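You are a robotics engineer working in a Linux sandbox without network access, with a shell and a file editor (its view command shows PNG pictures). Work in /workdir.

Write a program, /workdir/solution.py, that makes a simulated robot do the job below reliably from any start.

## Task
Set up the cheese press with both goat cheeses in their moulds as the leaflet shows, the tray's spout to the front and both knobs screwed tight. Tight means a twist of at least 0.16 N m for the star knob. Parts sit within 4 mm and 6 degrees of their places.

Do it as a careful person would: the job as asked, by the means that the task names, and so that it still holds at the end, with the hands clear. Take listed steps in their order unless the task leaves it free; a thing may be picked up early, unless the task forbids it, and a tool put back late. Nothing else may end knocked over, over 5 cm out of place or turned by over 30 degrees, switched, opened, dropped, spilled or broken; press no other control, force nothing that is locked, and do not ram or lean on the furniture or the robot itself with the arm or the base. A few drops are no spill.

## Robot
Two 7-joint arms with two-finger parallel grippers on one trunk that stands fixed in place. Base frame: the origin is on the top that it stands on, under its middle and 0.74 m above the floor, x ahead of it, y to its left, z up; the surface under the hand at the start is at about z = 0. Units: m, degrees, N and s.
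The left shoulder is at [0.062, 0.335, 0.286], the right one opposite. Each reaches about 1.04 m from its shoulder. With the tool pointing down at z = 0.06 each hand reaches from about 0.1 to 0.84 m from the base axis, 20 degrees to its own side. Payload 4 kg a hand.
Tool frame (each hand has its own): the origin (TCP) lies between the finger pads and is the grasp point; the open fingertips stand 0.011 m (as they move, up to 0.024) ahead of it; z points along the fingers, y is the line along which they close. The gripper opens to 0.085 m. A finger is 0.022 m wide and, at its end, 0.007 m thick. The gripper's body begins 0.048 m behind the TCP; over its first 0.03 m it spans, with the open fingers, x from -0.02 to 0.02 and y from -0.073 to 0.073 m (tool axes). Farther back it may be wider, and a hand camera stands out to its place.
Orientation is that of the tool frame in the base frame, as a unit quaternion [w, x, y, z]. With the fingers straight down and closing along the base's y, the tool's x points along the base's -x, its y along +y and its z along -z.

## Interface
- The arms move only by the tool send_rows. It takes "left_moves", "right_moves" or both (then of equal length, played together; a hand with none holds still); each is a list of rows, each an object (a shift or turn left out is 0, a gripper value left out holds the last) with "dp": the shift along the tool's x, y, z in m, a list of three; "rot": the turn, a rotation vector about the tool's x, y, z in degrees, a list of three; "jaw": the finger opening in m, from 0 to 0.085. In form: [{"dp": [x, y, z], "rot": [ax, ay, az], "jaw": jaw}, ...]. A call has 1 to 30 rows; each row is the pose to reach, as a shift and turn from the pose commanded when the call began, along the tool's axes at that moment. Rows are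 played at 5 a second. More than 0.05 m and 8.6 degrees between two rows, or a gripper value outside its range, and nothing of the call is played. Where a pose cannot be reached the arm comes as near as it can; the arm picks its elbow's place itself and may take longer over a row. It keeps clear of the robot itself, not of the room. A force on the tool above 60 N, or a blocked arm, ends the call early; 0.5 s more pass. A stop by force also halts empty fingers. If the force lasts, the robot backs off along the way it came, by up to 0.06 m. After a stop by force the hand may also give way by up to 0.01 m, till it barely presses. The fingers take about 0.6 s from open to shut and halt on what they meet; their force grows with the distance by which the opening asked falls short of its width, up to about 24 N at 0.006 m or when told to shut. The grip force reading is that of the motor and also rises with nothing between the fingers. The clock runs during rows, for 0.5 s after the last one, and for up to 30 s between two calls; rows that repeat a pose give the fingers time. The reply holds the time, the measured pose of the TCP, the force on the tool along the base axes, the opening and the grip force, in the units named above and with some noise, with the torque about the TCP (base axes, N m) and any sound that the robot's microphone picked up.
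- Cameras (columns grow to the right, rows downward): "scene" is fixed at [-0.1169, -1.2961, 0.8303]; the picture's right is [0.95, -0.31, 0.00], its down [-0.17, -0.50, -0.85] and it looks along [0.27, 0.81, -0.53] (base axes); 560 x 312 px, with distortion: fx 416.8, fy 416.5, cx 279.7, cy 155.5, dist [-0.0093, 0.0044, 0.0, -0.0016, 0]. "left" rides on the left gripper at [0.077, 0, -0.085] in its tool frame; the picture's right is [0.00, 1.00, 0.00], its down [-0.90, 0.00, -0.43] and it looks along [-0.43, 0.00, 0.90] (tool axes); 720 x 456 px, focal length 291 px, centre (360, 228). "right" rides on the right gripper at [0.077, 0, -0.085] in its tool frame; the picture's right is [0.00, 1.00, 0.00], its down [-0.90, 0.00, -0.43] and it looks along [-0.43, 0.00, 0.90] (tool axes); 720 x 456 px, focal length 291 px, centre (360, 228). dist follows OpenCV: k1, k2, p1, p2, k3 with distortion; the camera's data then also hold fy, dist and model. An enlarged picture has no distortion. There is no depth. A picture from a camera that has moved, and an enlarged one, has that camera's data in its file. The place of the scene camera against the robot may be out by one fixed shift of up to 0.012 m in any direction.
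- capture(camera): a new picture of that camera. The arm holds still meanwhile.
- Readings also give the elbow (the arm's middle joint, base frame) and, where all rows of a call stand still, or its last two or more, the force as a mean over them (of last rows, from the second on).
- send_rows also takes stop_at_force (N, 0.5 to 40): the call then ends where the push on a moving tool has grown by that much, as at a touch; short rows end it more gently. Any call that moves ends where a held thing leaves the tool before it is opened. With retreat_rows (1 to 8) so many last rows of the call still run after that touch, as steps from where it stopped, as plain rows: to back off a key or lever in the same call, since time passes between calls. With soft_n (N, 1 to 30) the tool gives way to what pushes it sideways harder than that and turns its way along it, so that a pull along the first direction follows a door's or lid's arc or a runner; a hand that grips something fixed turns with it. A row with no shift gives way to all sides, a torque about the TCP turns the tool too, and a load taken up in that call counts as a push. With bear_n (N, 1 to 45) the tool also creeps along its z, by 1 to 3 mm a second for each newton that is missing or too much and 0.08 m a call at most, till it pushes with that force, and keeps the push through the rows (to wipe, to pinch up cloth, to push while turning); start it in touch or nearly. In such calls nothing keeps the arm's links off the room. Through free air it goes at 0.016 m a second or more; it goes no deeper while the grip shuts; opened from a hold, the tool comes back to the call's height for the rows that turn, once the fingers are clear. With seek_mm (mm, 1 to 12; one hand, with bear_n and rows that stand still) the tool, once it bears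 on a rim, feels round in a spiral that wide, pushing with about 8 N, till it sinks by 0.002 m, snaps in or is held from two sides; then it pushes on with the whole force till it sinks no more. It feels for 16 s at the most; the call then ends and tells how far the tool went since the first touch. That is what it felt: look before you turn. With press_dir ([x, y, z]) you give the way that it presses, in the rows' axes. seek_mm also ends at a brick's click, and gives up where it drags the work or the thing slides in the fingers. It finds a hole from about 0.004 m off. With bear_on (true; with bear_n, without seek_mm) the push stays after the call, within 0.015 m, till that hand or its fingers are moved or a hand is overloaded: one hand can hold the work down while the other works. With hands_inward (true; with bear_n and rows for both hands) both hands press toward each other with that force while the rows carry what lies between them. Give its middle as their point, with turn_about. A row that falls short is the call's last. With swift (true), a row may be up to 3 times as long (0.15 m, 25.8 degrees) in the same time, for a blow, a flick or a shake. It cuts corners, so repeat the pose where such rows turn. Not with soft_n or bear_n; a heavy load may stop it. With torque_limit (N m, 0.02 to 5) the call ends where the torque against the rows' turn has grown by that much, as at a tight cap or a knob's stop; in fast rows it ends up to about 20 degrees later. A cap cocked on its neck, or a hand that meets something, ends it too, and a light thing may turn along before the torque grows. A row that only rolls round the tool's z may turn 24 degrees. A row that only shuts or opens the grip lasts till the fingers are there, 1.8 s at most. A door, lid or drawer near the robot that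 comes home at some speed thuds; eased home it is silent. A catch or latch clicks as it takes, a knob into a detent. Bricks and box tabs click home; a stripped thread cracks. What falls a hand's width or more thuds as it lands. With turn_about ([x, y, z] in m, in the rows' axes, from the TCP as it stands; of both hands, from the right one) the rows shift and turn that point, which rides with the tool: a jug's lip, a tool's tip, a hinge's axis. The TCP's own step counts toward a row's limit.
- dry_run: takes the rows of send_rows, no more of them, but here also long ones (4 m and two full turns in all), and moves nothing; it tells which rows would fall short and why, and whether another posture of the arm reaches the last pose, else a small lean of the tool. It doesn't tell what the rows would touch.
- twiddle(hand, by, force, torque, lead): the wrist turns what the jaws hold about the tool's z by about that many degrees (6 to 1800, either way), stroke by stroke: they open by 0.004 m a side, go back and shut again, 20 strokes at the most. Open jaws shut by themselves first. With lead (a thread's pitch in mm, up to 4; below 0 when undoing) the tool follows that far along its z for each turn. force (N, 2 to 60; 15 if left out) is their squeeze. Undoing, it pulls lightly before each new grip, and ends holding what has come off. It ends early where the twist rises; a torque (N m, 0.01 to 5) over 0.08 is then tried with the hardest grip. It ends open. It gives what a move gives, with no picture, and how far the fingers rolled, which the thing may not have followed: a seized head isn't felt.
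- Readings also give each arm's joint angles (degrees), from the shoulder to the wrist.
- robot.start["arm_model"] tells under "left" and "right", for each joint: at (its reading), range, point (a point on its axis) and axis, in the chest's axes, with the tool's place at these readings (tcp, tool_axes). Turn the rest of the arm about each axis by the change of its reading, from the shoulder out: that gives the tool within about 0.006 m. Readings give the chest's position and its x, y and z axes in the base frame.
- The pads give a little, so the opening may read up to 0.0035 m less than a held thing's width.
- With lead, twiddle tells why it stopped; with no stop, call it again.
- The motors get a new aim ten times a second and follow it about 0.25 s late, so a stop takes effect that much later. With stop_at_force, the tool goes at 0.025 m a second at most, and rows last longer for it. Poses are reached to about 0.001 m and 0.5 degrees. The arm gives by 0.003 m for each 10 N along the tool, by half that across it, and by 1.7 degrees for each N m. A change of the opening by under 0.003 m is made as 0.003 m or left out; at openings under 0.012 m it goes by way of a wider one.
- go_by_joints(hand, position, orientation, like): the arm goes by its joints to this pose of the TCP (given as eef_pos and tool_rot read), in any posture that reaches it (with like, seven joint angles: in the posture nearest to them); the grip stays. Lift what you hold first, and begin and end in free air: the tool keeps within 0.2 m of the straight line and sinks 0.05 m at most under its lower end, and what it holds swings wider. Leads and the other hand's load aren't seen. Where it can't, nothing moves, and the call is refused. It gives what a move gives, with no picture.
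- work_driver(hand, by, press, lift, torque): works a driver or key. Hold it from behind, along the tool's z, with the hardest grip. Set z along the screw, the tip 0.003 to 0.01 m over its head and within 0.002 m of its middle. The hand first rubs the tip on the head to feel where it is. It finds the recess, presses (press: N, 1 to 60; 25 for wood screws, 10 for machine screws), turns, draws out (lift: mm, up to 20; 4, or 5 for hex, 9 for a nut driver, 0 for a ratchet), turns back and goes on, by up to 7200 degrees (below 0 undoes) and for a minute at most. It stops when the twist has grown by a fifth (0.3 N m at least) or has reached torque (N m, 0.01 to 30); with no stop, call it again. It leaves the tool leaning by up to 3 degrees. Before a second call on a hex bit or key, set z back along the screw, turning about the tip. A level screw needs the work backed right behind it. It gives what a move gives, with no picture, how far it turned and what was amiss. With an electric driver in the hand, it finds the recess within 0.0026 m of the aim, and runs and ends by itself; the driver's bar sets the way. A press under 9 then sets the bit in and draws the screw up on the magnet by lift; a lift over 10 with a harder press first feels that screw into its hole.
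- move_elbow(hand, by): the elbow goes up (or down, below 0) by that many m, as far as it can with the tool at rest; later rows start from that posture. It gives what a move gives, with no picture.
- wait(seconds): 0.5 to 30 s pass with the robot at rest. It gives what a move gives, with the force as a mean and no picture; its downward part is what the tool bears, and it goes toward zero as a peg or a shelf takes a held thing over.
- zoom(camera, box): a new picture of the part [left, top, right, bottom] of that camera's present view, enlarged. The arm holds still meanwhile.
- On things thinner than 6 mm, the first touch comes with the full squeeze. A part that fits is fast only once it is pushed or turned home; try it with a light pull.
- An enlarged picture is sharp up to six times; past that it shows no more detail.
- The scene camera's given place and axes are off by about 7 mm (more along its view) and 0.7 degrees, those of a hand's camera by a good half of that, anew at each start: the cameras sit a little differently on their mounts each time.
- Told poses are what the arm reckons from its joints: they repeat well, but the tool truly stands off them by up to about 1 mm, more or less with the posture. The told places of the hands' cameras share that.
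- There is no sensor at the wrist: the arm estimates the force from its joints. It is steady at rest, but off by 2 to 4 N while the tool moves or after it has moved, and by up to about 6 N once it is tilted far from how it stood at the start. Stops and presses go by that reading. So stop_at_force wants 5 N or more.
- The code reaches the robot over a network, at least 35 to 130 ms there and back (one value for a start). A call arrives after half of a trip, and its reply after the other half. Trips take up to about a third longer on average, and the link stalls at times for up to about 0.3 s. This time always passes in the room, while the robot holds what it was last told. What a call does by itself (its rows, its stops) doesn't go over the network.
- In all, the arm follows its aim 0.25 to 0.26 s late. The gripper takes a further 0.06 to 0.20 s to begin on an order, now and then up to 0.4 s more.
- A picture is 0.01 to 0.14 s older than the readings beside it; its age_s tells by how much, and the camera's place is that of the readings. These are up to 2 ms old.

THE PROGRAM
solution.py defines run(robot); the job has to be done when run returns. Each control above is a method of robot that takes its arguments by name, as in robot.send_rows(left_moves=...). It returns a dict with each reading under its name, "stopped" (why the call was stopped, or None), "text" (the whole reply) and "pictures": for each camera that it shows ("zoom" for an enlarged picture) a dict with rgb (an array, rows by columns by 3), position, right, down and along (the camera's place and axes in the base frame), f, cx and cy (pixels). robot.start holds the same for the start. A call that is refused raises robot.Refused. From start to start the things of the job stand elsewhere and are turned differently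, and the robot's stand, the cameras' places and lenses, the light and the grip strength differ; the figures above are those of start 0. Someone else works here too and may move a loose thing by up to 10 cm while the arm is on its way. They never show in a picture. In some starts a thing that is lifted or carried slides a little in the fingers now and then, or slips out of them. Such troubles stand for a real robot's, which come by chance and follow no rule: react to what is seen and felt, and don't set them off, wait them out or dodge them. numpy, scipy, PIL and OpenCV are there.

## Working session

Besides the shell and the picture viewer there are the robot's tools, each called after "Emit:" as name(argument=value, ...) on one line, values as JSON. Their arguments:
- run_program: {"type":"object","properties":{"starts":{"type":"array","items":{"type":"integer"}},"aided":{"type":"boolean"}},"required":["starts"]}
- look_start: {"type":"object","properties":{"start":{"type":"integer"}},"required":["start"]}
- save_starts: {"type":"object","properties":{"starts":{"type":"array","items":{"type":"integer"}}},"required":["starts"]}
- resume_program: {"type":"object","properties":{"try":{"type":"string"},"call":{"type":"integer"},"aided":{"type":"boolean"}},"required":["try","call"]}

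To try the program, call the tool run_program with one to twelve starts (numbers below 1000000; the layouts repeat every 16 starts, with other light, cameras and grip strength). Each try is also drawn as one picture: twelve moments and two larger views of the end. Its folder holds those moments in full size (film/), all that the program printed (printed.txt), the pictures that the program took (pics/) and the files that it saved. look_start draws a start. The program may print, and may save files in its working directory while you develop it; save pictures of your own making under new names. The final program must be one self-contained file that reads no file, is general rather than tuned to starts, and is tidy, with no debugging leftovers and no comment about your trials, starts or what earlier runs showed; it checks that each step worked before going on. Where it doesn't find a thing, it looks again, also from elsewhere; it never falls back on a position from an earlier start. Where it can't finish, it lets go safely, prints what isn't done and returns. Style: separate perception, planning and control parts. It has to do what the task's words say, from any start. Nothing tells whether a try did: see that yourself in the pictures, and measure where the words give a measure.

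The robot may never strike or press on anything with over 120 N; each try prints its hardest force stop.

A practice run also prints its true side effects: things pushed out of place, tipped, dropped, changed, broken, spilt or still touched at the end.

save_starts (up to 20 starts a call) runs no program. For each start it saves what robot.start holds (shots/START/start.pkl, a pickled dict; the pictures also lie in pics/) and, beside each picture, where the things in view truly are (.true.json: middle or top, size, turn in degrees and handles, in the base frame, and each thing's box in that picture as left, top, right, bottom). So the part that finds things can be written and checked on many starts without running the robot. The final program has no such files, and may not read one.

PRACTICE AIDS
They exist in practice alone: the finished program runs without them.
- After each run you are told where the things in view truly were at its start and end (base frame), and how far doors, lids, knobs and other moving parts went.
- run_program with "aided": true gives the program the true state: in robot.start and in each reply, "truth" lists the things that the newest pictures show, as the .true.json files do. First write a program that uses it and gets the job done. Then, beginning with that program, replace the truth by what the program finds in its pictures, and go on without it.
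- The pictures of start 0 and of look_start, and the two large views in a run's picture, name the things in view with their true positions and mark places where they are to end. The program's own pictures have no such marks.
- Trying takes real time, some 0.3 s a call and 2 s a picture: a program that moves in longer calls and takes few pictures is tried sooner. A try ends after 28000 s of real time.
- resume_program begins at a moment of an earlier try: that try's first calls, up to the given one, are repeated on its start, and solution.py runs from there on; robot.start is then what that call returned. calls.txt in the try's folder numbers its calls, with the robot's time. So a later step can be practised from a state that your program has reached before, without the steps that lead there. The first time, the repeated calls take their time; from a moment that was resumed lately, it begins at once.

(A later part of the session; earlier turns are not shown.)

```bash
cd /workdir; cat src/20_parts.py; cat src/35_scene.py
```

```text
# ----------------------------------------------------------------------------
# The parts of the press and the hand, as models
# ----------------------------------------------------------------------------

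ROD_X, ROD_TOP = 85, 151
SEAT_X = 35
PITCH = 1.25
CAMERA_MOUNT = frame((0.077, 0, -0.085), turn((0, -25.5, 0)) @ turn((0, 0, 90)))


def base_shape():
    shape = Shape(3.0)
    shape.rectangle(114.6, 61.6, 30.7)
    shape.block((-114.6, -61.6, 0), (114.6, 61.6, 30.7))
    for a, b in CORNERS:
        shape.circle(3.1, 33, 50 * a, 43 * b)
    for x in (-ROD_X, ROD_X):
        shape.circle(11.4, 32, x)
        shape.circle(2.43, ROD_TOP, x)
        shape.drum(4, 34, ROD_TOP - 2, x)
    return shape


def tray_shape():
    shape = Shape(3.0)
    for x, y, spout in ((73, 39, 12.9), (70.3, 36.3, 10.2)):
        shape.chain([(-spout, -y), (-x, -y), (-x, y), (x, y), (x, -y), (spout, -y)], 17)
        for side in (-1, 1):
            shape.line((side * spout, -40, 12), (side * spout, -71, 12))
    shape.line((-10, -70.7, 4), (10, -70.7, 4))
    shape.block((-73, -39, 0), (73, 39, 4))
    shape.block((-12.9, -70.7, 0), (12.9, -39, 4))
    shape.block((-73, 36.3, 0), (73, 39, 17))
    for side in (-1, 1):
        shape.block((side * 70.3, -39, 0), (side * 73, 39, 17))
        shape.block((side * 10.2, -39, 0), (side * 73, -36.3, 17))
    return shape


def plate_shape():
    shape = Shape(3.0)
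    shape.rectangle(69, 35, 6)
    shape.block((-69, -35, 0), (69, 35, 6))
    shape.rectangle(1.96, 14.65, 26.9)
    shape.block((-1.96, -14.65, 6), (1.96, 14.65, 26.9))
    for x in (-SEAT_X, SEAT_X):
        shape.circle(33.1, 9.7, x)
    shape.spacing = 8.0
    for x in (-SEAT_X, SEAT_X):
        for slot in range(-3, 4):
            length = (23.1, 22.3, 19.7, 14.4)[abs(slot)]
            for edge in (x + 6 * slot - 1.04, x + 6 * slot + 1.04):
                shape.line((edge, -length, 6.1), (edge, length, 6.1))
    return shape


def mould_shape():
    shape = Shape()
    shape.circle(28.9, 56)
    shape.circle(27, 56)
    shape.circle(26.2, 0)
    shape.drum(28.9, 0, 56, bore=26.2)
    shape.spacing = 4.0
    shape.circle(28.9, 0)
    return shape


def cheese_shape():
    shape = Shape()
    shape.circle(24.3, 34)
    shape.circle(25, 1)
    shape.drum(25, 1, 33.5)
    return shape


def follower_shape():
    shape = Shape()
    shape.circle(25.2, 8.7)
    shape.circle(10, 44)
    shape.drum(25.2, 0, 8.7, flanks=False)
    shape.drum(11, 10, 43)
    shape.spacing = 3.0
    shape.circle(25.2, 0)
    return shape


def beam_shape():
    shape = Shape(3.0)
    shape.rectangle(105, 17, 18)
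    shape.block((-105, -17, 0), (105, 17, 18))
    shape.spacing = 0.8
    for x in (-ROD_X, ROD_X):
        shape.circle(4.85, 18, x)
    return shape


def knob_shape():
    shape = Shape()
    for radius, z, count in ((17.86, 16.1, 61), (4.07, 17.7, 25)):
        angle = np.linspace(0, 2 * np.pi, count)
        lobed = radius * (1 + 0.069 * np.cos(6 * angle))
        shape.curve(np.c_[lobed * np.cos(angle), lobed * np.sin(angle), 0 * angle + z])
    shape.drum(17.5, 0, 16, flanks=False)
    return shape


def leaflet_shape():
    shape = Shape(8.0)
    shape.chain([(-210, -96), (210, -96)], 0)
    shape.chain([(-210, 36), (210, 36)], 265)
    for x in (-210, 210):
        shape.line((x, -96, 0), (x, 36, 265))
    for z in range(0, 265, 20):
        shape.block((-210, -96 + z / 2, 0), (210, 96, min(z + 20, 265)))
    return shape


def fingertip(opening):
    """How far the fingertips stand ahead of the TCP; they swing forward as they close."""
    return np.interp(opening, (0.02, 0.035, 0.05, 0.06, 0.07, 0.085),
                     (0.024, 0.023, 0.0207, 0.0188, 0.016, 0.0108))


def gripper_shape(opening):
    """The solids of the gripper in the tool frame, for what they hide from its camera."""
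    shape = Shape()
    inner, tip = opening / 2 / MM, fingertip(opening) / MM
    shape.block((-30, -45, -120), (16, 45, -54))
    for side in (-1, 1):
        shape.block((-11, side * inner, tip - 38), (11, side * (inner + 7), tip))
        shape.block((-7, side * (inner + 6), tip - 50), (7, side * (inner + 15), tip - 10))
        shape.block((-19, side * (inner * 0.55 + 4), -90), (19, side * (inner + 10), tip - 54))
        shape.block((-14, side * (inner + 2), -90), (14, side * (inner + 31), tip - 48))
        shape.block((-14, side * inner, -90), (14, side * (60 + inner / 3), -50))
    return shape


def hand_balls(opening):
    """Balls (x, y, z, radius) in the tool frame that fill out the hand, for keeping it clear."""
    inner, tip = opening / 2 / MM, fingertip(opening) / MM
    balls = [(0, 0, -88, 40), (0, 0, -140, 46), (0, 0, -200, 48), (0, 0, -260, 50),
             (55, 0, -125, 26)]
    for side in (-1, 1):
        balls += [(79, side * 8, -102, 21), (56, side * 24, -158, 22), (-41, side * 8, -97, 12),
                  (-41, side * 8, -115, 12)]
        balls += [(x, side * (inner + 4), tip - 4, 4) for x in (-7, 0, 7)]
        balls += [(0, side * (inner + 8), tip - 22, 8), (0, side * (inner + 10), tip - 42, 12),
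                  (0, side * (inner + 20), tip - 58, 14), (0, side * (42 + inner / 3), -78, 18)]
    return np.array(balls) * MM


def robot_shape(shoulders):
    """The mast and the columns that the arms stand on."""
    shape = Shape()
    shape.drum(50, 0, 60, flanks=False)
    shape.block((-110, -28, 60), (62, 28, 118))
    for z in range(100, 700, 100):
        shape.drum(28, z, z + 100, 10 - z / 5, flanks=False)
    for shoulder in shoulders:
        shape.drum(55, 0, 340, *shoulder[:2] / MM, flanks=False)
        shape.drum(78, 230, 340, *shoulder[:2] / MM, flanks=False)
    return shape


# Colours as ranges of warmth, greenness and lightness, all in logs relative to the table.
TABLE = ((-0.25, 0.13), (-0.07, 0.07), (-0.8, 0.5))
GREY = ((0.08, 0.48), (-0.06, 0.05), (-0.6, 2.0))
PAPER = ((0.1, 0.5), (-0.06, 0.06), (0.0, 2.0))
STEEL = ((-0.25, 0.65), (-0.1, 0.1), (-1.0, 2.0))
CREAM = ((0.18, 0.72), (0.035, 0.2), (-0.7, 2.0))
WOOD = ((0.58, 1.35), (-0.12, 0.18), (-0.9, 1.0))
RED = ((0.6, 3.0), (-1.5, -0.15), (-2.0, 1.0))
GREEN = ((-0.6, 0.35), (0.14, 1.2), (-1.6, 1.0))


@dataclass(frozen=True)
class Grip:
    """How a part is held and set in. Lengths in mm."""
    width: float            # of the part between the pads
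    opening: float          # of the jaws on the way in
    release: float          # of the jaws on the way out
    squeeze: float          # asked of the jaws while holding
    tips: float             # height of the fingertips over the part's underside
    entry: float            # height over its seat at which the part meets its guides
    yaws: tuple = (0,)      # of the tool against the part
    offsets: tuple = (0,)   # of the TCP from the part's middle, away from the camera; best first
    lean: float = 0.0       # degrees by which the hand has to lean to pass between the rods
    drop: float = 0.0       # height over its seat at which it is let go


@dataclass(frozen=True, eq=False)
class Kind:
    """A sort of thing. Lengths in mm."""
    name: str
    shape: Shape
    count: int = 1
    height: float = 0.0
    radius: float = 0.0     # of the circle round it
    period: float = 0.0     # degrees after which it looks the same; 0 where it is round
    outline: tuple = ()     # heights of the edges that it is recognised by
    faint: float = 0.0      # share of its edges that are too faint to count on
    colour: tuple = GREY
    probes: list = ()       # points that show the colour
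    blanks: list = ()       # points that do not
    levels: tuple = (0,)    # heights at which it may be found standing
    fallen: tuple = ()      # lean and height of its origin where it has fallen on its side
    grip: Grip = None


def ring(radius, z, count=8):
    return [(radius * np.cos(a), radius * np.sin(a), z)
            for a in np.linspace(0, 2 * np.pi, count, endpoint=False)]


def patch(xs, ys, z):
    return [(x, y, z) for x, y in product(xs, ys)]


LEAFLET = Kind("leaflet", leaflet_shape(), height=265, radius=232, period=360, outline=(0,),
               colour=PAPER,
               probes=patch(range(-200, 201, 25), (-90,), 12) + patch((-200, 200), (-66,), 60)
               + patch((-200, 200), (-36,), 120),
               blanks=patch((-235, -222, 222, 235), (-92,), 4) + patch((-150, 0, 150), (-108,), 0))
BASE = Kind("press base", base_shape(), height=151, radius=131, period=180, outline=(30.7,),
            probes=patch((-104, -80, -35, 35, 80, 104), (-53, 53), 30.7)
            + patch((-104, 104), (-20, 20), 30.7))
TRAY = Kind("tray", tray_shape(), height=17, radius=83, period=360, outline=(17, 12), colour=STEEL,
            probes=patch((-50, 0, 50), (-20, 20), 17),
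            grip=Grip(78, 85, 85, 68, tips=4, entry=9, yaws=(0, 180), offsets=(26,), lean=-1.5))
PLATE = Kind("drain plate", plate_shape(), height=28, radius=78, period=180, outline=(6, 9.7),
             faint=0.18, colour=GREEN, probes=patch((-62, -35, 0, 35, 62), (-28, 28), 6),
             grip=Grip(4.5, 30, 20, 0, tips=12, entry=13, yaws=(90,)))
MOULD = Kind("mould", mould_shape(), count=2, height=56, radius=29, outline=(56,),
             probes=ring(27.5, 56), fallen=(90, 28.9), grip=Grip(58, 80, 70, 48, tips=36, entry=6))
CHEESE = Kind("cheese", cheese_shape(), count=2, height=34, radius=25, outline=(34,), colour=CREAM,
              probes=ring(16, 34), levels=(10, 0), fallen=(90, 25),
              grip=Grip(50, 70, 58, 47.6, tips=20, entry=56, drop=38.5))
FOLLOWER = Kind("follower", follower_shape(), count=2, height=44, radius=25, outline=(8.7, 44),
                colour=WOOD, probes=ring(19, 8.7), fallen=(112, 26.6),
                grip=Grip(22, 45, 34, 12, tips=27, entry=22))
BEAM = Kind("beam", beam_shape(), height=18, radius=107, period=180, outline=(18,), colour=WOOD,
            probes=patch((-96, -65, -30, 0, 30, 65, 96), (-9, 9), 18),
            blanks=patch((-ROD_X, ROD_X), (0,), 18) + patch((-60, 60), (-36, 36), 9),
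            grip=Grip(34, 56, 48, 24, tips=4, entry=32, offsets=(0, -55, 55)))
KNOB = Kind("knob", knob_shape(), count=2, height=18, radius=19, period=60, outline=(16.1,),
            colour=RED, probes=ring(11, 16.1), fallen=(90, 17),
            grip=Grip(37, 56, 48, 26, tips=5, entry=6))
PARTS = (TRAY, PLATE, MOULD, CHEESE, FOLLOWER, BEAM, KNOB)

# For each part: what it is set on, and its seats in that thing's frame, in mm.
SEATS = {
    TRAY: (BASE, [(0, 0, 31)]),
    PLATE: (TRAY, [(0, 0, 4)]),
    MOULD: (PLATE, [(-SEAT_X, 0, 6), (SEAT_X, 0, 6)]),
    CHEESE: (MOULD, [(0, 0, 0)]),
    FOLLOWER: (MOULD, [(0, 0, 34)]),
    BEAM: (BASE, [(0, 0, 119)]),
    KNOB: (BASE, [(-ROD_X, 0, 145), (ROD_X, 0, 145)]),
}


@dataclass(eq=False)
class Thing:
    kind: Kind
    pose: np.ndarray
    merit: float = 0.0      # how well a picture bore it out

    @property
    def lying(self):
        return lean_of(self.pose) > 45

    @property
    def perched(self):
        """Whether it rests on or against something other than the table and the cheese board."""
        return not self.lying and (self.pose[2, 3] > 0.013 or lean_of(self.pose) > 2)

    @property
    def middle(self):
        return frame(carry(self.pose, (0, 0, self.kind.height / 2 * MM)))

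    @property
    def outline(self):
        return carry(self.pose, self.kind.shape.points)

    @property
    def body(self):
        """Points of its outline, and those under them on its underside."""
        points = self.kind.shape.points[::5]
        return carry(self.pose, np.vstack([points, points * (1, 1, 0)]))

    def hides(self, eye, points, margin):
        inverse = inv(self.pose)
        return self.kind.shape.hides(carry(inverse, eye), carry(inverse, points), margin)

    def distance(self, points):
        return self.kind.shape.distance(carry(inv(self.pose), points))

    def at(self, pose):
        return Thing(self.kind, pose, self.merit)

    def moved(self, motion):
        return self.at(motion @ self.pose)


def lead(angle):
    """How far a knob goes down its rod when it is turned by this angle."""
    return angle / 360 * PITCH * MM


def facing(pose, yaw, kind):
    """A part's pose, turned as near to this yaw as its symmetry allows."""
    change = wrap(yaw - yaw_of(pose))
    if kind.period > 90:
        change = kind.period * round(change / kind.period)
    return pose @ upright(yaw=change)


# ----------------------------------------------------------------------------
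# Perception: what stands where
# ----------------------------------------------------------------------------

GOOD, SURE = 0.6, 0.7   # merits from which a part is well seen, and surely stands level


class Table:
    """The table top as far as it has been seen: its outline, and a grid of spots on it."""

    def __init__(self, shoulders):
        spots = np.array(list(product(np.arange(-0.18, 1.0, 0.03), np.arange(-1.1, 1.1, 0.03))))
        self.air = np.array([(x, y, z) for x, y in spots for z in (0.02, 0.08, 0.14)])
        self.empty = np.zeros(len(self.air), bool)      # where the table was seen through the air
        near = np.min([norm(spots - shoulder[:2], axis=1) for shoulder in shoulders], axis=0)
        self.spots = np.c_[spots, 0 * near][(near < 0.8) & (near > 0.08)]
        self.looks = np.zeros(len(self.spots))
        self.bare = np.zeros(len(self.spots), bool)
        self.corners = np.zeros((0, 2))

    def absorb(self, view, things=()):
        points = np.vstack([self.corners, view.table_points()]).astype(np.float32)
        self.corners = cv2.approxPolyDP(cv2.convexHull(points), 0.003, True)[:, 0]
        covered, mask = self.covered(view, things), view.mask(TABLE)
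        self.looks += covered
        self.bare[covered] = sample(mask, view.project(self.spots)[None])[0, covered]
        behind = sample(cv2.erode(mask, np.ones((9, 9))), view.project(self.air)[None])[0]
        self.empty |= view.shows(self.air) & (behind > 0)

    def seen_through(self, thing):
        """The share of a large thing's bulk through which the table has been seen."""
        inside = thing.distance(self.air) < -0.005
        return self.empty[inside].sum() / max(inside.sum(), 1)

    def covered(self, sight, things):
        """The spots that a camera sees steeply enough to find a part there."""
        steep = norm(self.spots[:, :2] - sight.eye[:2], axis=1) < 1.25 * sight.eye[2]
        steep[steep] = unhidden(sight, self.spots[steep] + (0, 0, 0.01), things, 0.005)
        return steep

    def overhang(self, points):
        """How far points lie beyond the near edges, and beyond the far ones, where walls may be."""
        along = unit(np.roll(self.corners, -1, axis=0) - self.corners)
        outward = np.c_[along[:, 1], -along[:, 0]]
        beyond = points[:, :2] @ outward.T - (self.corners * outward).sum(1)
        far = outward[:, 0] > 0.3
        return np.array([beyond[:, edges].max(1, initial=-1) for edges in (~far, far)])

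    def wall_room(self, point):
        """How far a point lies inside the far edges."""
        return -self.overhang(np.array([point]))[1, 0]

    def interest(self):
        """How much there is to learn by looking at each spot."""
        return 0.15 ** self.looks * np.exp(-np.maximum(self.overhang(self.spots), 0).sum(0) / 0.06)


class Scene:
    """What is known of the table and of everything on it."""

    def __init__(self, shoulders):
        self.table = Table(shoulders)
        self.robot = Thing(Kind("robot", robot_shape(shoulders), radius=450), np.eye(4))
        self.leaflets = []          # all that has looked like the leaflet
        self.leaflet = None
        self.base = None
        self.front = np.zeros(2)    # sum of the ways that pictures show the base to face
        self.loose = []
        self.fitted = {}            # by kind and number of the seat
        self.upset = set()          # the kinds of which one may have fallen

    @property
    def press(self):
        return [self.base, *self.fitted.values()] if self.base else []

    @property
    def fixtures(self):
        return [self.robot] + [self.leaflet] * bool(self.leaflet)

    @property
    def front_known(self):
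        return norm(self.front) > 1.5

    def things(self, *without):
        return [thing for thing in self.fixtures + self.press + self.loose if thing not in without]

    def of_kind(self, kind):
        return [thing for thing in self.loose if thing.kind is kind]

    def free_seats(self, kind):
        return [index for index in range(kind.count) if (kind, index) not in self.fitted]

    def support(self, kind, index):
        """The thing that holds a seat."""
        below = SEATS[kind][0]
        return self.base if below is BASE else self.fitted[below, index % below.count]

    def seat(self, kind, index):
        places = SEATS[kind][1]
        return self.support(kind, index).pose @ frame(np.array(places[index % len(places)]) * MM)

    def enough(self, kind, merit=0.0):
        return sum(part.merit >= merit for part in self.of_kind(kind)) >= len(self.free_seats(kind))

    def complete(self):
        return bool(self.base) and all(map(self.enough, PARTS))

    def take_up(self, thing):
        self.loose.remove(thing)
        if thing.pose[2, 3] < 0.005:
            self.table.bare |= thing.distance(self.table.spots + (0, 0, 0.003)) < 0.02

    def absorb(self, view):
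        """Takes in a picture from well above the table."""
        self.table.absorb(view, self.fixtures + self.press)
        self.find_leaflet(view)
        plan = plan_of(view, self.table, 0.003)
        if self.front_known:
            self.track_press(view)
        else:
            for base in (detect(plan, BASE, self.table, self.fixtures) + self.press)[:1]:
                self.read_front(view, base)
        standing = self.fixtures + self.press
        self.loose = [thing for thing in (self.review(view, thing) for thing in self.loose)
                      if thing and (thing.perched
                                    or not any(overlap(thing, other) for other in standing))]
        for kind in PARTS:
            if not self.enough(kind, GOOD):
                self.admit(detect(plan, kind, self.table, standing, kind in self.upset))
            if not self.enough(kind, SURE) and kind in self.upset and view.camera.calibrated:
                self.find_astray(plan, kind)
        _dbg("scene", [(t.kind.name[:4] + "_" * int(t.lying), *(t.pose[:2, 3] / MM).round().astype(int).tolist(), round(yaw_of(t.pose)), round(float(t.merit), 2)) for t in self.things(self.robot, *self.fitted.values())], self.front.round(1))

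    def find_astray(self, plan, kind):
        """Looks for a fallen part in the moulds, and on or against the press or another part."""
        in_mould = SEATS[kind][0] is MOULD and not self.enough(kind)
        for index in self.free_seats(kind) if in_mould else ():
            seated = Thing(kind, self.seat(kind, index))
            seen = settle(plan.view, seated, self.things(), 1.0)
            if seen and sits(seated, seen.pose) and abs(seen.pose - seated.pose)[2, 3] < 0.005:
                self.fitted[kind, index] = seated
                return
        doubtful = [thing for thing in self.of_kind(kind) if thing.merit < SURE]
        props = self.things(*self.fixtures, *doubtful)
        self.admit(detect_perched(plan, kind, props, self.fixtures))

    def admit(self, found):
        """Takes in parts, each in place of those that it overlaps and is better seen than."""
        for new in found:
            rivals = [old for old in self.loose if overlap(old, new)
                      and (old.kind is new.kind or not (old.perched or new.perched))]
            if all(new.merit > old.merit for old in rivals):
                self.loose = [old for old in self.loose if old not in rivals] + [new]

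    def find_leaflet(self, view):
        """Takes the pose of the leaflet that all pictures so far bear out best."""
        def credit(leaflet):
            return leaflet.merit - 2 * self.table.seen_through(leaflet)

        self.leaflets += detect(plan_of(view, self.table, 0.006), LEAFLET, self.table, [self.robot])
        self.leaflets = [leaflet for leaflet in self.leaflets if credit(leaflet) > 0]
        self.leaflet = max(self.leaflets, key=credit, default=None)

    def read_front(self, view, base):
        """Notes what a picture tells of the base, and turns it so that its labels face its -y."""
        others = self.things(self.base)
        seen = fit(view, [base], (6, 6, 8, 0.6, 0.6, 1.5), others)
        for side in (-1, 1) if seen.support > 0.5 else ():
            sign = label_sign(view, base.at(seen.pose), side, others)
            self.front += sign * side * base.pose[:2, 1]
        if base.merit > (self.base.merit - 0.1 if self.base else 0):
            self.base = base
        if self.front @ self.base.pose[:2, 1] > 0:
            self.base.pose = self.base.pose @ upright(yaw=180)

    def review(self, view, thing):
        """A loose part as a picture with a clear view of it shows it; None if it has gone."""
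        others = self.things(thing)
        if (gap(thing.pose, view.pose) > 0.9 * view.eye[2]
                or unhidden(view, thing.outline, others, 3 * MM).mean() < 0.75):
            return thing
        poses = [thing.pose] if thing.lying or thing.perched else [
            at_height(thing.pose, level * MM) for level in thing.kind.levels]
        seen = [settle(view, thing.at(pose), others, 6.0) for pose in poses]
        return max(filter(None, seen), key=lambda thing: thing.merit, default=None)

    def track_press(self, view, carried=()):
        """Measures the press anew, searching round about if it has moved. True if it was seen."""
        others = self.fixtures + self.loose + list(carried)
        doubt = 1.5 if view.camera.calibrated else 6.0
        result = fit(view, self.press, (doubt, doubt, doubt / 2, 0.1, 0.1, doubt / 3), others)
        _dbg("press", round(result.support, 2), round(result.visible, 2), round(result.doubt, 2), (result.pose[:3, 3] / MM).round(1), round(yaw_of(result.pose), 2))
        if result.visible > 0.12 and result.support < 0.5:
            plan = plan_of(view, self.table, 0.003)
            near = norm(plan.spots - self.base.pose[:2, 3], axis=2) < 0.15
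            for pose in [self.base.pose] + plan.proposals(BASE, 0.0, near):
                motion = facing(pose, yaw_of(self.base.pose), BASE) @ inv(self.base.pose)
                other = fit(view, [thing.moved(motion) for thing in self.press],
                            (4, 4, doubt / 2, 0.1, 0.1, 2), others)
                if other.visible > 0.12 and other.support > result.support + 0.05:
                    result = other
        if result.support < 0.42 or (result.visible < 0.12
                                     and (result.support < 0.6 or result.doubt > 0.5)):
            return False
        if view.camera.calibrated or gap(result.pose, self.base.pose) > 0.015:
            motion = levelled(result.pose, 0) @ inv(self.base.pose)
            for thing in self.press:
                thing.pose = motion @ thing.pose
        return True

    def measure(self, view, thing, doubt, carried=()):
        """Fits one part of the press by itself; None if the picture does not show it there."""
        others = self.things(thing) + list(carried)
        swing = np.degrees(doubt / thing.kind.radius) if thing.kind.period else 0.01
        swing = 20 if thing.kind is KNOB else swing
        result = fit(view, [thing], (doubt, doubt, doubt / 2, doubt / 3, doubt / 3, swing), others)
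        _dbg("measure", thing.kind.name, round(result.support, 2), round(result.visible, 2), round(colour_share(view, thing.at(result.pose), others), 2), ((inv(thing.pose) @ result.pose)[:3, 3] / MM).round(1), turn_between(thing.pose, result.pose).round(1))
        if SEATS[thing.kind][0] is MOULD:  # the mould's edges run close by, so colour has to tell
            seen = result.support > 0.2 and colour_share(view, thing.at(result.pose), others) > 0.7
        else:
            seen = result.support > 0.45
        return result.pose if seen and result.visible > 0.15 else None


def sits(seated, pose):
    """Whether a part that is seen at this pose counts as sitting on its seat."""
    if seated.kind in (CHEESE, KNOB):  # mould or rod guides it, and it is pressed home later
        return gap(pose, seated.pose) < 0.005
    return norm((pose - seated.pose)[:3, 3]) < 0.003 and lean_of(pose) < 4
```

```bash
cd /workdir; grep -n -A9 "^def levelled\|^def lean_of\|^def tilted\|^def upright\|^def tool_pose\|^def withdrawn\|^def yaw_of\|^def at_height" src/10_geometry.py | grep -v "^--" | grep -v "^[0-9]*-$" | cut -d- -f2- | cut -c1-130; grep -n "fallen\|lying" src/3*.py; grep -n -A28 "^def held_pose" src/32_fit.py; grep -n -A26 "^def settle" src/32_fit.py; cat dev/inject.py; cat dev/replay.py | head -50; cat build.sh
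```

```text
30:def upright(x=0.0, y=0.0, z=0.0, yaw=0.0):
    return frame((x, y, z), turn((0, 0, yaw)))
def nudge(six):
    """Small rigid motion from a shift in mm and a rotation vector in degrees."""
    return frame(np.array(six[:3]) * MM, turn(six[3:]))
def shifted(pose, shift):
47:def at_height(pose, z):
    return raised(pose, z - pose[2, 3])
51:def withdrawn(pose, z):
    """A tool's pose taken to another height: straight up or, if it is tilted, along its fingers."""
    way = pose[:3, 2] if tilted(pose) else np.array([0, 0, 1])
    return shifted(pose, way * (z - pose[2, 3]) / way[2])
def carry(pose, points):
    return np.asarray(points) @ pose[:3, :3].T + pose[:3, 3]
65:def yaw_of(pose):
    """Turn about the vertical, read from the y axis so that it serves parts and tools alike."""
    return np.degrees(np.arctan2(-pose[0, 1], pose[1, 1]))
70:def lean_of(pose):
    return np.degrees(np.arccos(np.clip(pose[2, 2], -1, 1)))
74:def tilted(tool):
    return lean_of(tool) < 173
78:def levelled(pose, z):
    return upright(*pose[:2, 3], z, yaw_of(pose))
def gap(first, second):
    """Level distance between two poses."""
    return norm(first[:2, 3] - second[:2, 3])
def unit(vectors):
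91:def tool_pose(position, yaw):
    """Pose of a tool that points straight down."""
    return frame(position, turn((0, 0, yaw)) @ np.diag([-1.0, 1.0, -1.0]))
class Shape:
    """The edges and solids of a part in its own frame. Built in mm, kept in m."""
    def __init__(self, spacing=2.0):
        self.spacing = spacing
src/32_fit.py:128:    sunk = 0.75 if kind.fallen and from_top[2] < 0.4 else 1  # side on, its top does not show
src/32_fit.py:226:    def fallen_proposals(self, kind, level, allowed):
src/32_fit.py:228:        lean, height = kind.fallen
src/32_fit.py:245:    swing = np.degrees(doubt / kind.radius) if kind.period or thing.lying else 0.01
src/32_fit.py:247:    pivot = thing.middle if thing.lying else foot
src/32_fit.py:253:    if thing.lying and thing.merit and support > 0.6:  # its ends lie in the shade
src/32_fit.py:296:    if upset and kind.fallen:
src/32_fit.py:298:                  for pose in plan.fallen_proposals(kind, level * MM, allowed)]
src/35_scene.py:72:        self.upset = set()          # the kinds of which one may have fallen
src/35_scene.py:134:        _dbg("scene", [(t.kind.name[:4] + "_" * int(t.lying), *(t.pose[:2, 3] / MM).round().astype(int).tolist(), round(yaw_of(t.pose)), round(float(t.merit), 2)) for t in self.things(self.robot, *self.fitted.values())], self.front.round(1))
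src/35_scene.py:137:        """Looks for a fallen part in the moulds, and on or against the press or another part."""
src/35_scene.py:184:        poses = [thing.pose] if thing.lying or thing.perched else [
411:def held_pose(view, load):
412-    """The pose in the tool frame of the part in the fingers; None if it is not seen there."""
413-    guess = load.moved(view.tool)
414-    pads = view.tool @ frame((0, 0, fingertip(load.kind.grip.width * MM) - 0.007))
415-    roll = 6 if load.kind is KNOB else 0.5
416-    firm, *slid = (fit(view, [guess], spread, pivot=pads) for spread in (
417-        (1, 0.5, 0.7, 0.3, 0.7, roll), (3, 0.5, 3, 0.4, 4, roll), (6, 0.5, 5, 0.4, 10, roll)))
418-    best = max(slid, key=lambda result: result.support)
419-    best = best if best.support > firm.support + 0.05 else firm
420-    _dbg("held", load.kind.name, [round(r.support, 2) for r in (firm, *slid)], round(best.visible, 2), round(colour_share(view, guess.at(best.pose)), 2), ((inv(view.tool) @ best.pose)[:3, 3] / MM - load.pose[:3, 3] / MM).round(2), (view.tool[:3, :3].T @ guess.pose[:3, :3] @ turn_between(guess.pose, best.pose)).round(2))
421-    if best.support < (0.38 if colour_share(view, guess.at(best.pose)) >= 0.5 else 0.58):
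422-        return None
423-    return inv(view.tool) @ best.pose
241:def settle(view, thing, others=(), doubt=3.0):
242-    """Fits a thing at rest, whose place is `doubt` mm unsure; None if it is not borne out."""
243-    kind, z = thing.kind, thing.pose[2, 3]
244-    depth, lean = (0.6 if view.camera.calibrated else 4.0), 0.15
245-    swing = np.degrees(doubt / kind.radius) if kind.period or thing.lying else 0.01
246-    foot = levelled(thing.pose, z)
247-    pivot = thing.middle if thing.lying else foot
248-    if thing.perched:
249-        depth, lean, pivot = 4.0, 4.0, thing.pose @ upright(z=kind.outline[0] * MM)
250-    result = fit(view, [thing], (doubt, doubt, depth, lean, lean, swing), others, pivot)
251-    support = result.support / (1 - kind.faint)
252-    colour = colour_share(view, thing.at(result.pose), others)
253-    if thing.lying and thing.merit and support > 0.6:  # its ends lie in the shade
254-        colour = max(colour, 0.6)
255-    if support < 0.48 or result.visible < 0.25 or colour < 0.5:
256-        return None
257-    middle = carry(result.pose, (0, 0, kind.outline[0] * MM))
258-    slide = (view.eye - middle) * (z - result.pose[2, 3]) / (view.eye[2] - middle[2])
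259-    resting = levelled(shifted(result.pose, slide), z) @ inv(foot) @ thing.pose
260-    return Thing(kind, result.pose if thing.perched else resting,
261-                 support * min(result.visible + 0.2, 1) * min(colour + 0.25, 1))
262-
263-
264-def overlap(first, second):
265-    """Whether two things would have to share some space."""
266-    def core(thing):
267-        points = thing.kind.shape.points * (0.6, 0.6, 0)


# ---- practice only: lets parts fall over the press, to exercise the recovery ----
_carry_to, _init = Job.carry_to, Job.__init__
def _new_init(self, robot):
    _init(self, robot)
    base = [t for t in robot.start.get('truth') or [] if t['name'] == 'press base']
    seed = int(robot.start['pictures']['left']['rgb'].sum()) % 100003
    self._rng = np.random.default_rng(seed)
    real = bool(base) and norm(np.array(base[0]['centre'][:2]) - (0.296, -0.069)) < 0.003
    self._drop = [] if real else list(PARTS[self._rng.integers(0, 5):])
    print('drops planned:', [k.name[:4] for k in self._drop])
def _new_carry_to(self, arm, placings):
    key, pose = _carry_to(self, arm, placings)
    kind = arm.load.kind
    if key is not None and kind in self._drop:
        self._drop.remove(kind)
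        spot = carry(self.scene.base.pose, (self._rng.uniform(-.11, .11), self._rng.uniform(-.09, .09), 0))
        with suppress(Setback):
            arm.move(shifted(arm.pose, np.r_[(spot - arm.load.moved(arm.pose).pose[:3, 3])[:2], 0]))
        arm.set_jaw(min(arm.opening + 0.012, OPEN))
        raise Setback('DROP ' + kind.name[:4])
    return key, pose
Job.carry_to, Job.__init__ = _new_carry_to, _new_init
Job.tighten = lambda self: print('all fitted')
exec(open('/workdir/dev/ds.py').read())
class FA:
    def __init__(s,st,name,cam):
        s.name=name; s.reach=Reach(st,name); s.camera=cam; s.load=None; s.pose=tool_pose(st[name+'_eef_pos'],0); s.opening=OPEN
    @property
    def twist(s): return s.reach.twist(s.pose)
def setup(run):
    st,cams,V=load(run); arms=[FA(st,h,cams[h]) for h in('left','right')]
    for m in re.finditer(r'(?m)^\d+ \S+ \S+ capture (.).*\n(?:   #.*\n)*?   # calibrated [a-z ]+ \d \[([^\]]*)\]',open(run+'/log.txt').read()):
        c=cams['left' if m[1]=='l' else 'right']; c.saved=np.array(m[2].split(),float)[:6]
    sc=Scene([a.reach.shoulder for a in arms]); return st,cams,V,arms,sc,Planner(sc,arms)
def use_cal(cams):
    for c in cams.values():
        if hasattr(c,'saved'): c.correction=c.saved; c.calibrated=True
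#!/bin/sh
# build.sh [extra files]: concatenates the sources into solution.py
cd /workdir
if [ "$1" = final ]; then cat src/*.py | grep -v '_dbg(' > solution.py; else cat src/*.py "$@" dev/rec.py > solution.py; fi
python3 -m py_compile solution.py && wc -l solution.py
```

```bash
cd /workdir; sed -n 222,239p src/32_fit.py; sed -n 1,214p src/50_control.py | sed -n 44,214p; sed -n 1,30p dev/ds.py; cat dev/ed.py; cat dev/lg.sh; diff -rq src /tmp/src_029 && echo same; cp solution.py /workdir/dev/solution_029.py
```

```text
                poses.append(upright(*self.spots[spot], level, best_yaw[spot]))
            best[norm(self.spots - self.spots[spot], axis=2) < max(0.02, kind.radius * MM / 3)] = 0
        return poses

    def fallen_proposals(self, kind, level, allowed):
        """Poses on its side for a part, at each patch that has its colour and about its size."""
        lean, height = kind.fallen
        rest = frame((0, 0, level + height * MM), turn((0, lean, 0)))
        middle = carry(rest, (0, 0, kind.height / 2 * MM))
        patches = (self.colour(kind.colour, middle[2], 1) == 1) & allowed
        patches = cv2.morphologyEx(patches.astype(np.uint8), cv2.MORPH_OPEN, np.ones((3, 3)))
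        _, _, sizes, centres = cv2.connectedComponentsWithStats(patches)
        areas = sizes[:, cv2.CC_STAT_AREA] * (self.cell / MM) ** 2
        shares = areas / (2 * kind.radius * kind.height)
        spots = self.low + self.cell * centres[(shares > 0.4) & (shares < 2.6), ::-1]
        return [upright(*spot, 0, yaw) @ shifted(rest, (-middle[0], 0, 0))
                for spot in spots for yaw in range(0, 360, 20)]

class Arm:
    """One arm with its gripper and camera. The pose of its load is in the tool frame."""

    def __init__(self, rig, name, reach, table):
        self.rig = rig
        self.name = name
        self.reach = reach
        self.table = table
        self.camera = Camera(rig.readings["pictures"][name])
        self.load = None

    def reading(self, name):
        return self.rig.readings[f"{self.name}_{name}"]

    @property
    def pose(self):
        w, x, y, z = self.reading("tool_rot")
        return frame(self.reading("eef_pos"), Rotation.from_quat((x, y, z, w)).as_matrix())

    @property
    def opening(self):
        return min(max(self.reading("gripper_width"), 0.0), OPEN)

    @property
    def joints(self):
        return self.reading("joint angles")

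    @property
    def twist(self):
        return self.reach.twist(self.pose, self.reach.roll_sense * self.joints[6])

    @property
    def overhead(self):
        return overhead(self.reach, self.pose, bulk(OPEN, self.load))

    def view(self, picture):
        return View(self.camera, picture, self.reading("eef_pos"), self.opening)

    def look(self):
        return self.view(self.rig.call("capture", camera=self.name)["pictures"][self.name])

    def rows(self, poses, jaw=None):
        here, rows, last = self.pose, [], np.zeros(3)
        for pose in poses:
            short = turn_between(here, pose)
            last = min(short, short - 360 * unit(short), key=lambda way: norm(way - last))
            rows.append({"dp": carry(inv(here), pose[:3, 3]).tolist(), "rot": last.tolist()})
        if jaw is not None:
            rows = [dict(row, jaw=float(jaw)) for row in rows]
        return rows

    def send(self, rows, control="send_rows", **options):
        return self.rig.call(control, **{f"{self.name}_moves": rows}, **options)

    def can_follow(self, legs):
        poses = [pose for leg in legs for pose in leg[3:-1:3] + leg[-1:]]
        try:
            reply = self.send(self.rows(poses), "dry_run")
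        except Setback:
            return False
        return "fall short" not in reply["text"]

    def play(self, poses, jaw=None, **options):
        return self.send(self.rows(poses, jaw), **options)

    def follow(self, legs, jaw=None):
        """Moves along the legs of a route, and checks that it got there."""
        step, swing = (0.03, 7.0) if self.load else (0.04, 7.5)
        batches = [[]]
        for leg in legs:
            poses = paced(leg, step, swing)
            for part in np.array_split(poses, -(-len(poses) // (MAX_ROWS - 1))):
                if len(batches[-1]) + len(part) >= MAX_ROWS:
                    batches.append([])
                batches[-1].extend(part)
        batches[-1].append(batches[-1][-1])
        for poses in batches:
            while poses:
                turning = max(norm(turn_between(self.pose, pose)) for pose in poses) > 15
                count = self.mind_elbow() if turning else MAX_ROWS
                self.pass_through(poses[:count], jaw)
                poses = poses[count:]

    def mind_elbow(self):
        """Keeps an elbow that swings out off the walls; gives the number of rows safe to play."""
        room = self.table.wall_room
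        if room(self.reach.shoulder) > self.reach.upper + 0.03:
            return MAX_ROWS
        if room(self.reading("elbow")) < 0.16 and 20 < abs(self.joints[2]) < 160:
            self.rig.call("move_elbow", hand=self.name, by=0.3)
        return int(np.clip(room(self.reading("elbow")) / 0.05, 3, MAX_ROWS))

    def pass_through(self, poses, jaw):
        start = self.pose
        stopped = self.play(poses, jaw)["stopped"]
        if stopped:
            if LOST not in stopped:
                self.back_off([start, *poses])
            raise Setback(f"the {self.name} arm was stopped: {stopped}")
        if (norm(self.pose[:3, 3] - poses[-1][:3, 3]) > 0.008
                or norm(turn_between(self.pose, poses[-1])) > 4):
            raise Setback(f"the {self.name} arm fell short of a pose")

    def back_off(self, poses):
        """Goes a little way back along the poses on which it was stopped."""
        reached = np.argmin([norm(pose - self.pose) for pose in poses])
        self.play(paced([self.pose, *poses[max(reached - 2, 0):max(reached, 1)][::-1]], 0.02, 5))

    def move(self, goal, jaw=None):
        self.follow([[self.pose, goal]], jaw)

    def rise_to(self, z):
        goal = self.reach.lowered(withdrawn(self.pose, z))
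        if goal[2, 3] > self.pose[2, 3] + 0.002:
            self.move(goal)

    def roll_to(self, twist):
        """Turns the hand about its own axis."""
        rest = self.twist - twist
        while abs(rest) > 5:
            angle = np.sign(rest) * min(abs(rest), 20 * self.mind_elbow())
            angles = [*np.linspace(0, angle, int(abs(angle) / 20) + 2)[1:], angle]
            if self.send([{"rot": [0.0, 0.0, float(angle)]} for angle in angles])["stopped"]:
                raise Setback(f"the {self.name} hand was stopped as it turned")
            rest -= angle

    def raise_elbow(self):
        """Brings an elbow that has swung sideways back up, where the planning takes it to be."""
        if 45 < abs(self.joints[2]) < 100:
            self.rig.call("move_elbow", hand=self.name, by=0.3)
        if abs(self.joints[2]) > 40 and not self.load:
            with suppress(Setback):
                self.rise_to(0.3)
                self.roll_to(np.clip(self.twist, -140, 140))
            _, shoulder, _, elbow, _, wrist, _ = self.joints
            like = [self.reach.swing_sense * self.reach.azimuth(self.pose), shoulder, 0, elbow, 0,
                    wrist, self.reach.roll_sense * self.reach.twist(self.pose)]
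            with suppress(Setback):
                self.rig.call("go_by_joints", hand=self.name, position=self.reading("eef_pos"),
                              orientation=self.reading("tool_rot"), like=list(map(float, like)))

    def align(self, goal):
        """Moves to a pose close by, and works off what error is left."""
        for _ in range(3):
            self.move(goal)
            if gap(self.pose, goal) < 0.4 * MM:
                break

    def feel_towards(self, goal, force):
        """Moves slowly and straight to a pose, or till it touches. True if it touched."""
        poses = paced([self.pose, goal], max(0.004, norm(goal[:3, 3] - self.pose[:3, 3]) / 27), 2)
        stopped = self.play(poses + [goal], stop_at_force=force)["stopped"]
        if stopped and LOST in stopped:
            raise Setback(f"the {self.name} arm was stopped: {stopped}")
        return bool(stopped)

    def set_jaw(self, opening):
        self.send([{"jaw": float(opening)}] * 2)

    def grips(self, kind):
        """Whether the fingers bear on something as wide as this part."""
        grip = kind.grip
        return (abs(self.opening / MM - grip.width) < 3.6 and self.reading("grasp_force") > 1
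                and self.opening / MM > grip.squeeze + 0.6)

    def screw(self, angle, torque):
        """Turns a knob down and lets go of it. Gives the angle, and whether it came tight."""
        reply = self.rig.call("twiddle", hand=self.name, by=float(angle), torque=torque, lead=PITCH)
        if reply["stopped"] and TIGHT not in reply["stopped"]:
            raise Setback(f"a knob could not be turned: {reply['stopped']}")
        return reply["fingers rolled"], bool(reply["stopped"])
import pickle,sys,glob,json,time,re
exec(''.join(open(f).read() for f in sorted(glob.glob('/workdir/src/*.py')))); sys.path.insert(0,'/workdir/dev'); from mont import mont
def _dbg(*a): print('#',*a)
np.set_printoptions(precision=2,suppress=True,linewidth=170)
NAMES={'press base':BASE,'whey tray':TRAY,'drain plate':PLATE,'cheese mould':MOULD,'fresh goat cheese':CHEESE,'wooden follower':FOLLOWER,'press beam':BEAM,'star knob':KNOB,'leaflet':LEAFLET}
def truth_things(lists):
    T={}
    for l in lists:
        for t in l or []:
            if t['name'] in NAMES:
                p=upright(*t['centre'][:2],t['foot_top_z'][0],t['yaw'])
                if t['name']=='whey tray': p=p@frame((0,.0165,0))
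                T[(t['name'],tuple(t['centre']))]=Thing(NAMES[t['name']],p)
    return list(T.values())
def load(run):
    st=pickle.load(open(run+'/start.pkl','rb')); cams={h:Camera(st['pictures'][h]) for h in('left','right')}
    V={}
    def mk(h,pic,r):
        v=View(cams[h],pic,r[h+'_eef_pos'],r[h+'_gripper_width']); v.rgb=pic['rgb']; v.st=r; v.hand=h; return v
    for k,h in((-1,'left'),(0,'right')): V[k]=mk(h,st['pictures'][h],st)
    pk=sorted(glob.glob(run+'/pics/*.pkl')); pn=sorted([f for f in glob.glob(run+'/pics/*.png') if '/000_' not in f],key=lambda f:int(f.split('/')[-1].split('_')[0]))
    for a,b in zip(pk,pn):
        r=pickle.load(open(a,'rb')); V[r['n']]=mk(r['call'][1]['camera'],dict(r['pic'],rgb=cv2.imread(b)[...,::-1].copy()),r)
    return st,cams,V
def draw(v,things,im=None,col=(0,0,255),k=1):
    if im is None: im=cv2.resize(v.rgb[...,::-1],None,fx=k,fy=k,interpolation=cv2.INTER_CUBIC)
    for t in things:
        P,_=t.kind.shape.edges(carry(inv(t.pose),v.eye))
        for u in (v.project(carry(t.pose,P))+.5)*k-.5:
            if np.abs(u).max()<5000: cv2.circle(im,tuple(int(x) for x in np.round(u*8)),6,col,-1,16,3)
def sub(f, a, b):
    f='/workdir/src/'+f; s=open(f).read(); assert s.count(a)==1, (f,s.count(a),a); open(f,'w').write(s.replace(a,b))
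#!/bin/sh
# lg.sh run from to [width]: compact log between calls
awk -v a=$2 -v b=$3 '/^[0-9]+ t=/{n=$1} n>=a&&n<=b' runs/$1/log.txt | sed -e 's/ real=[0-9]*//' -e 's/send_rows/mv/' -e 's/np.float64//g' -e 's/, /,/g' -e "s/{'stop_at_force': /saf/" -e 's/n=0 *$//' -e 's/  */ /g' | grep -v "every row is in reach" | cut -c1-${4:-190}
same
```

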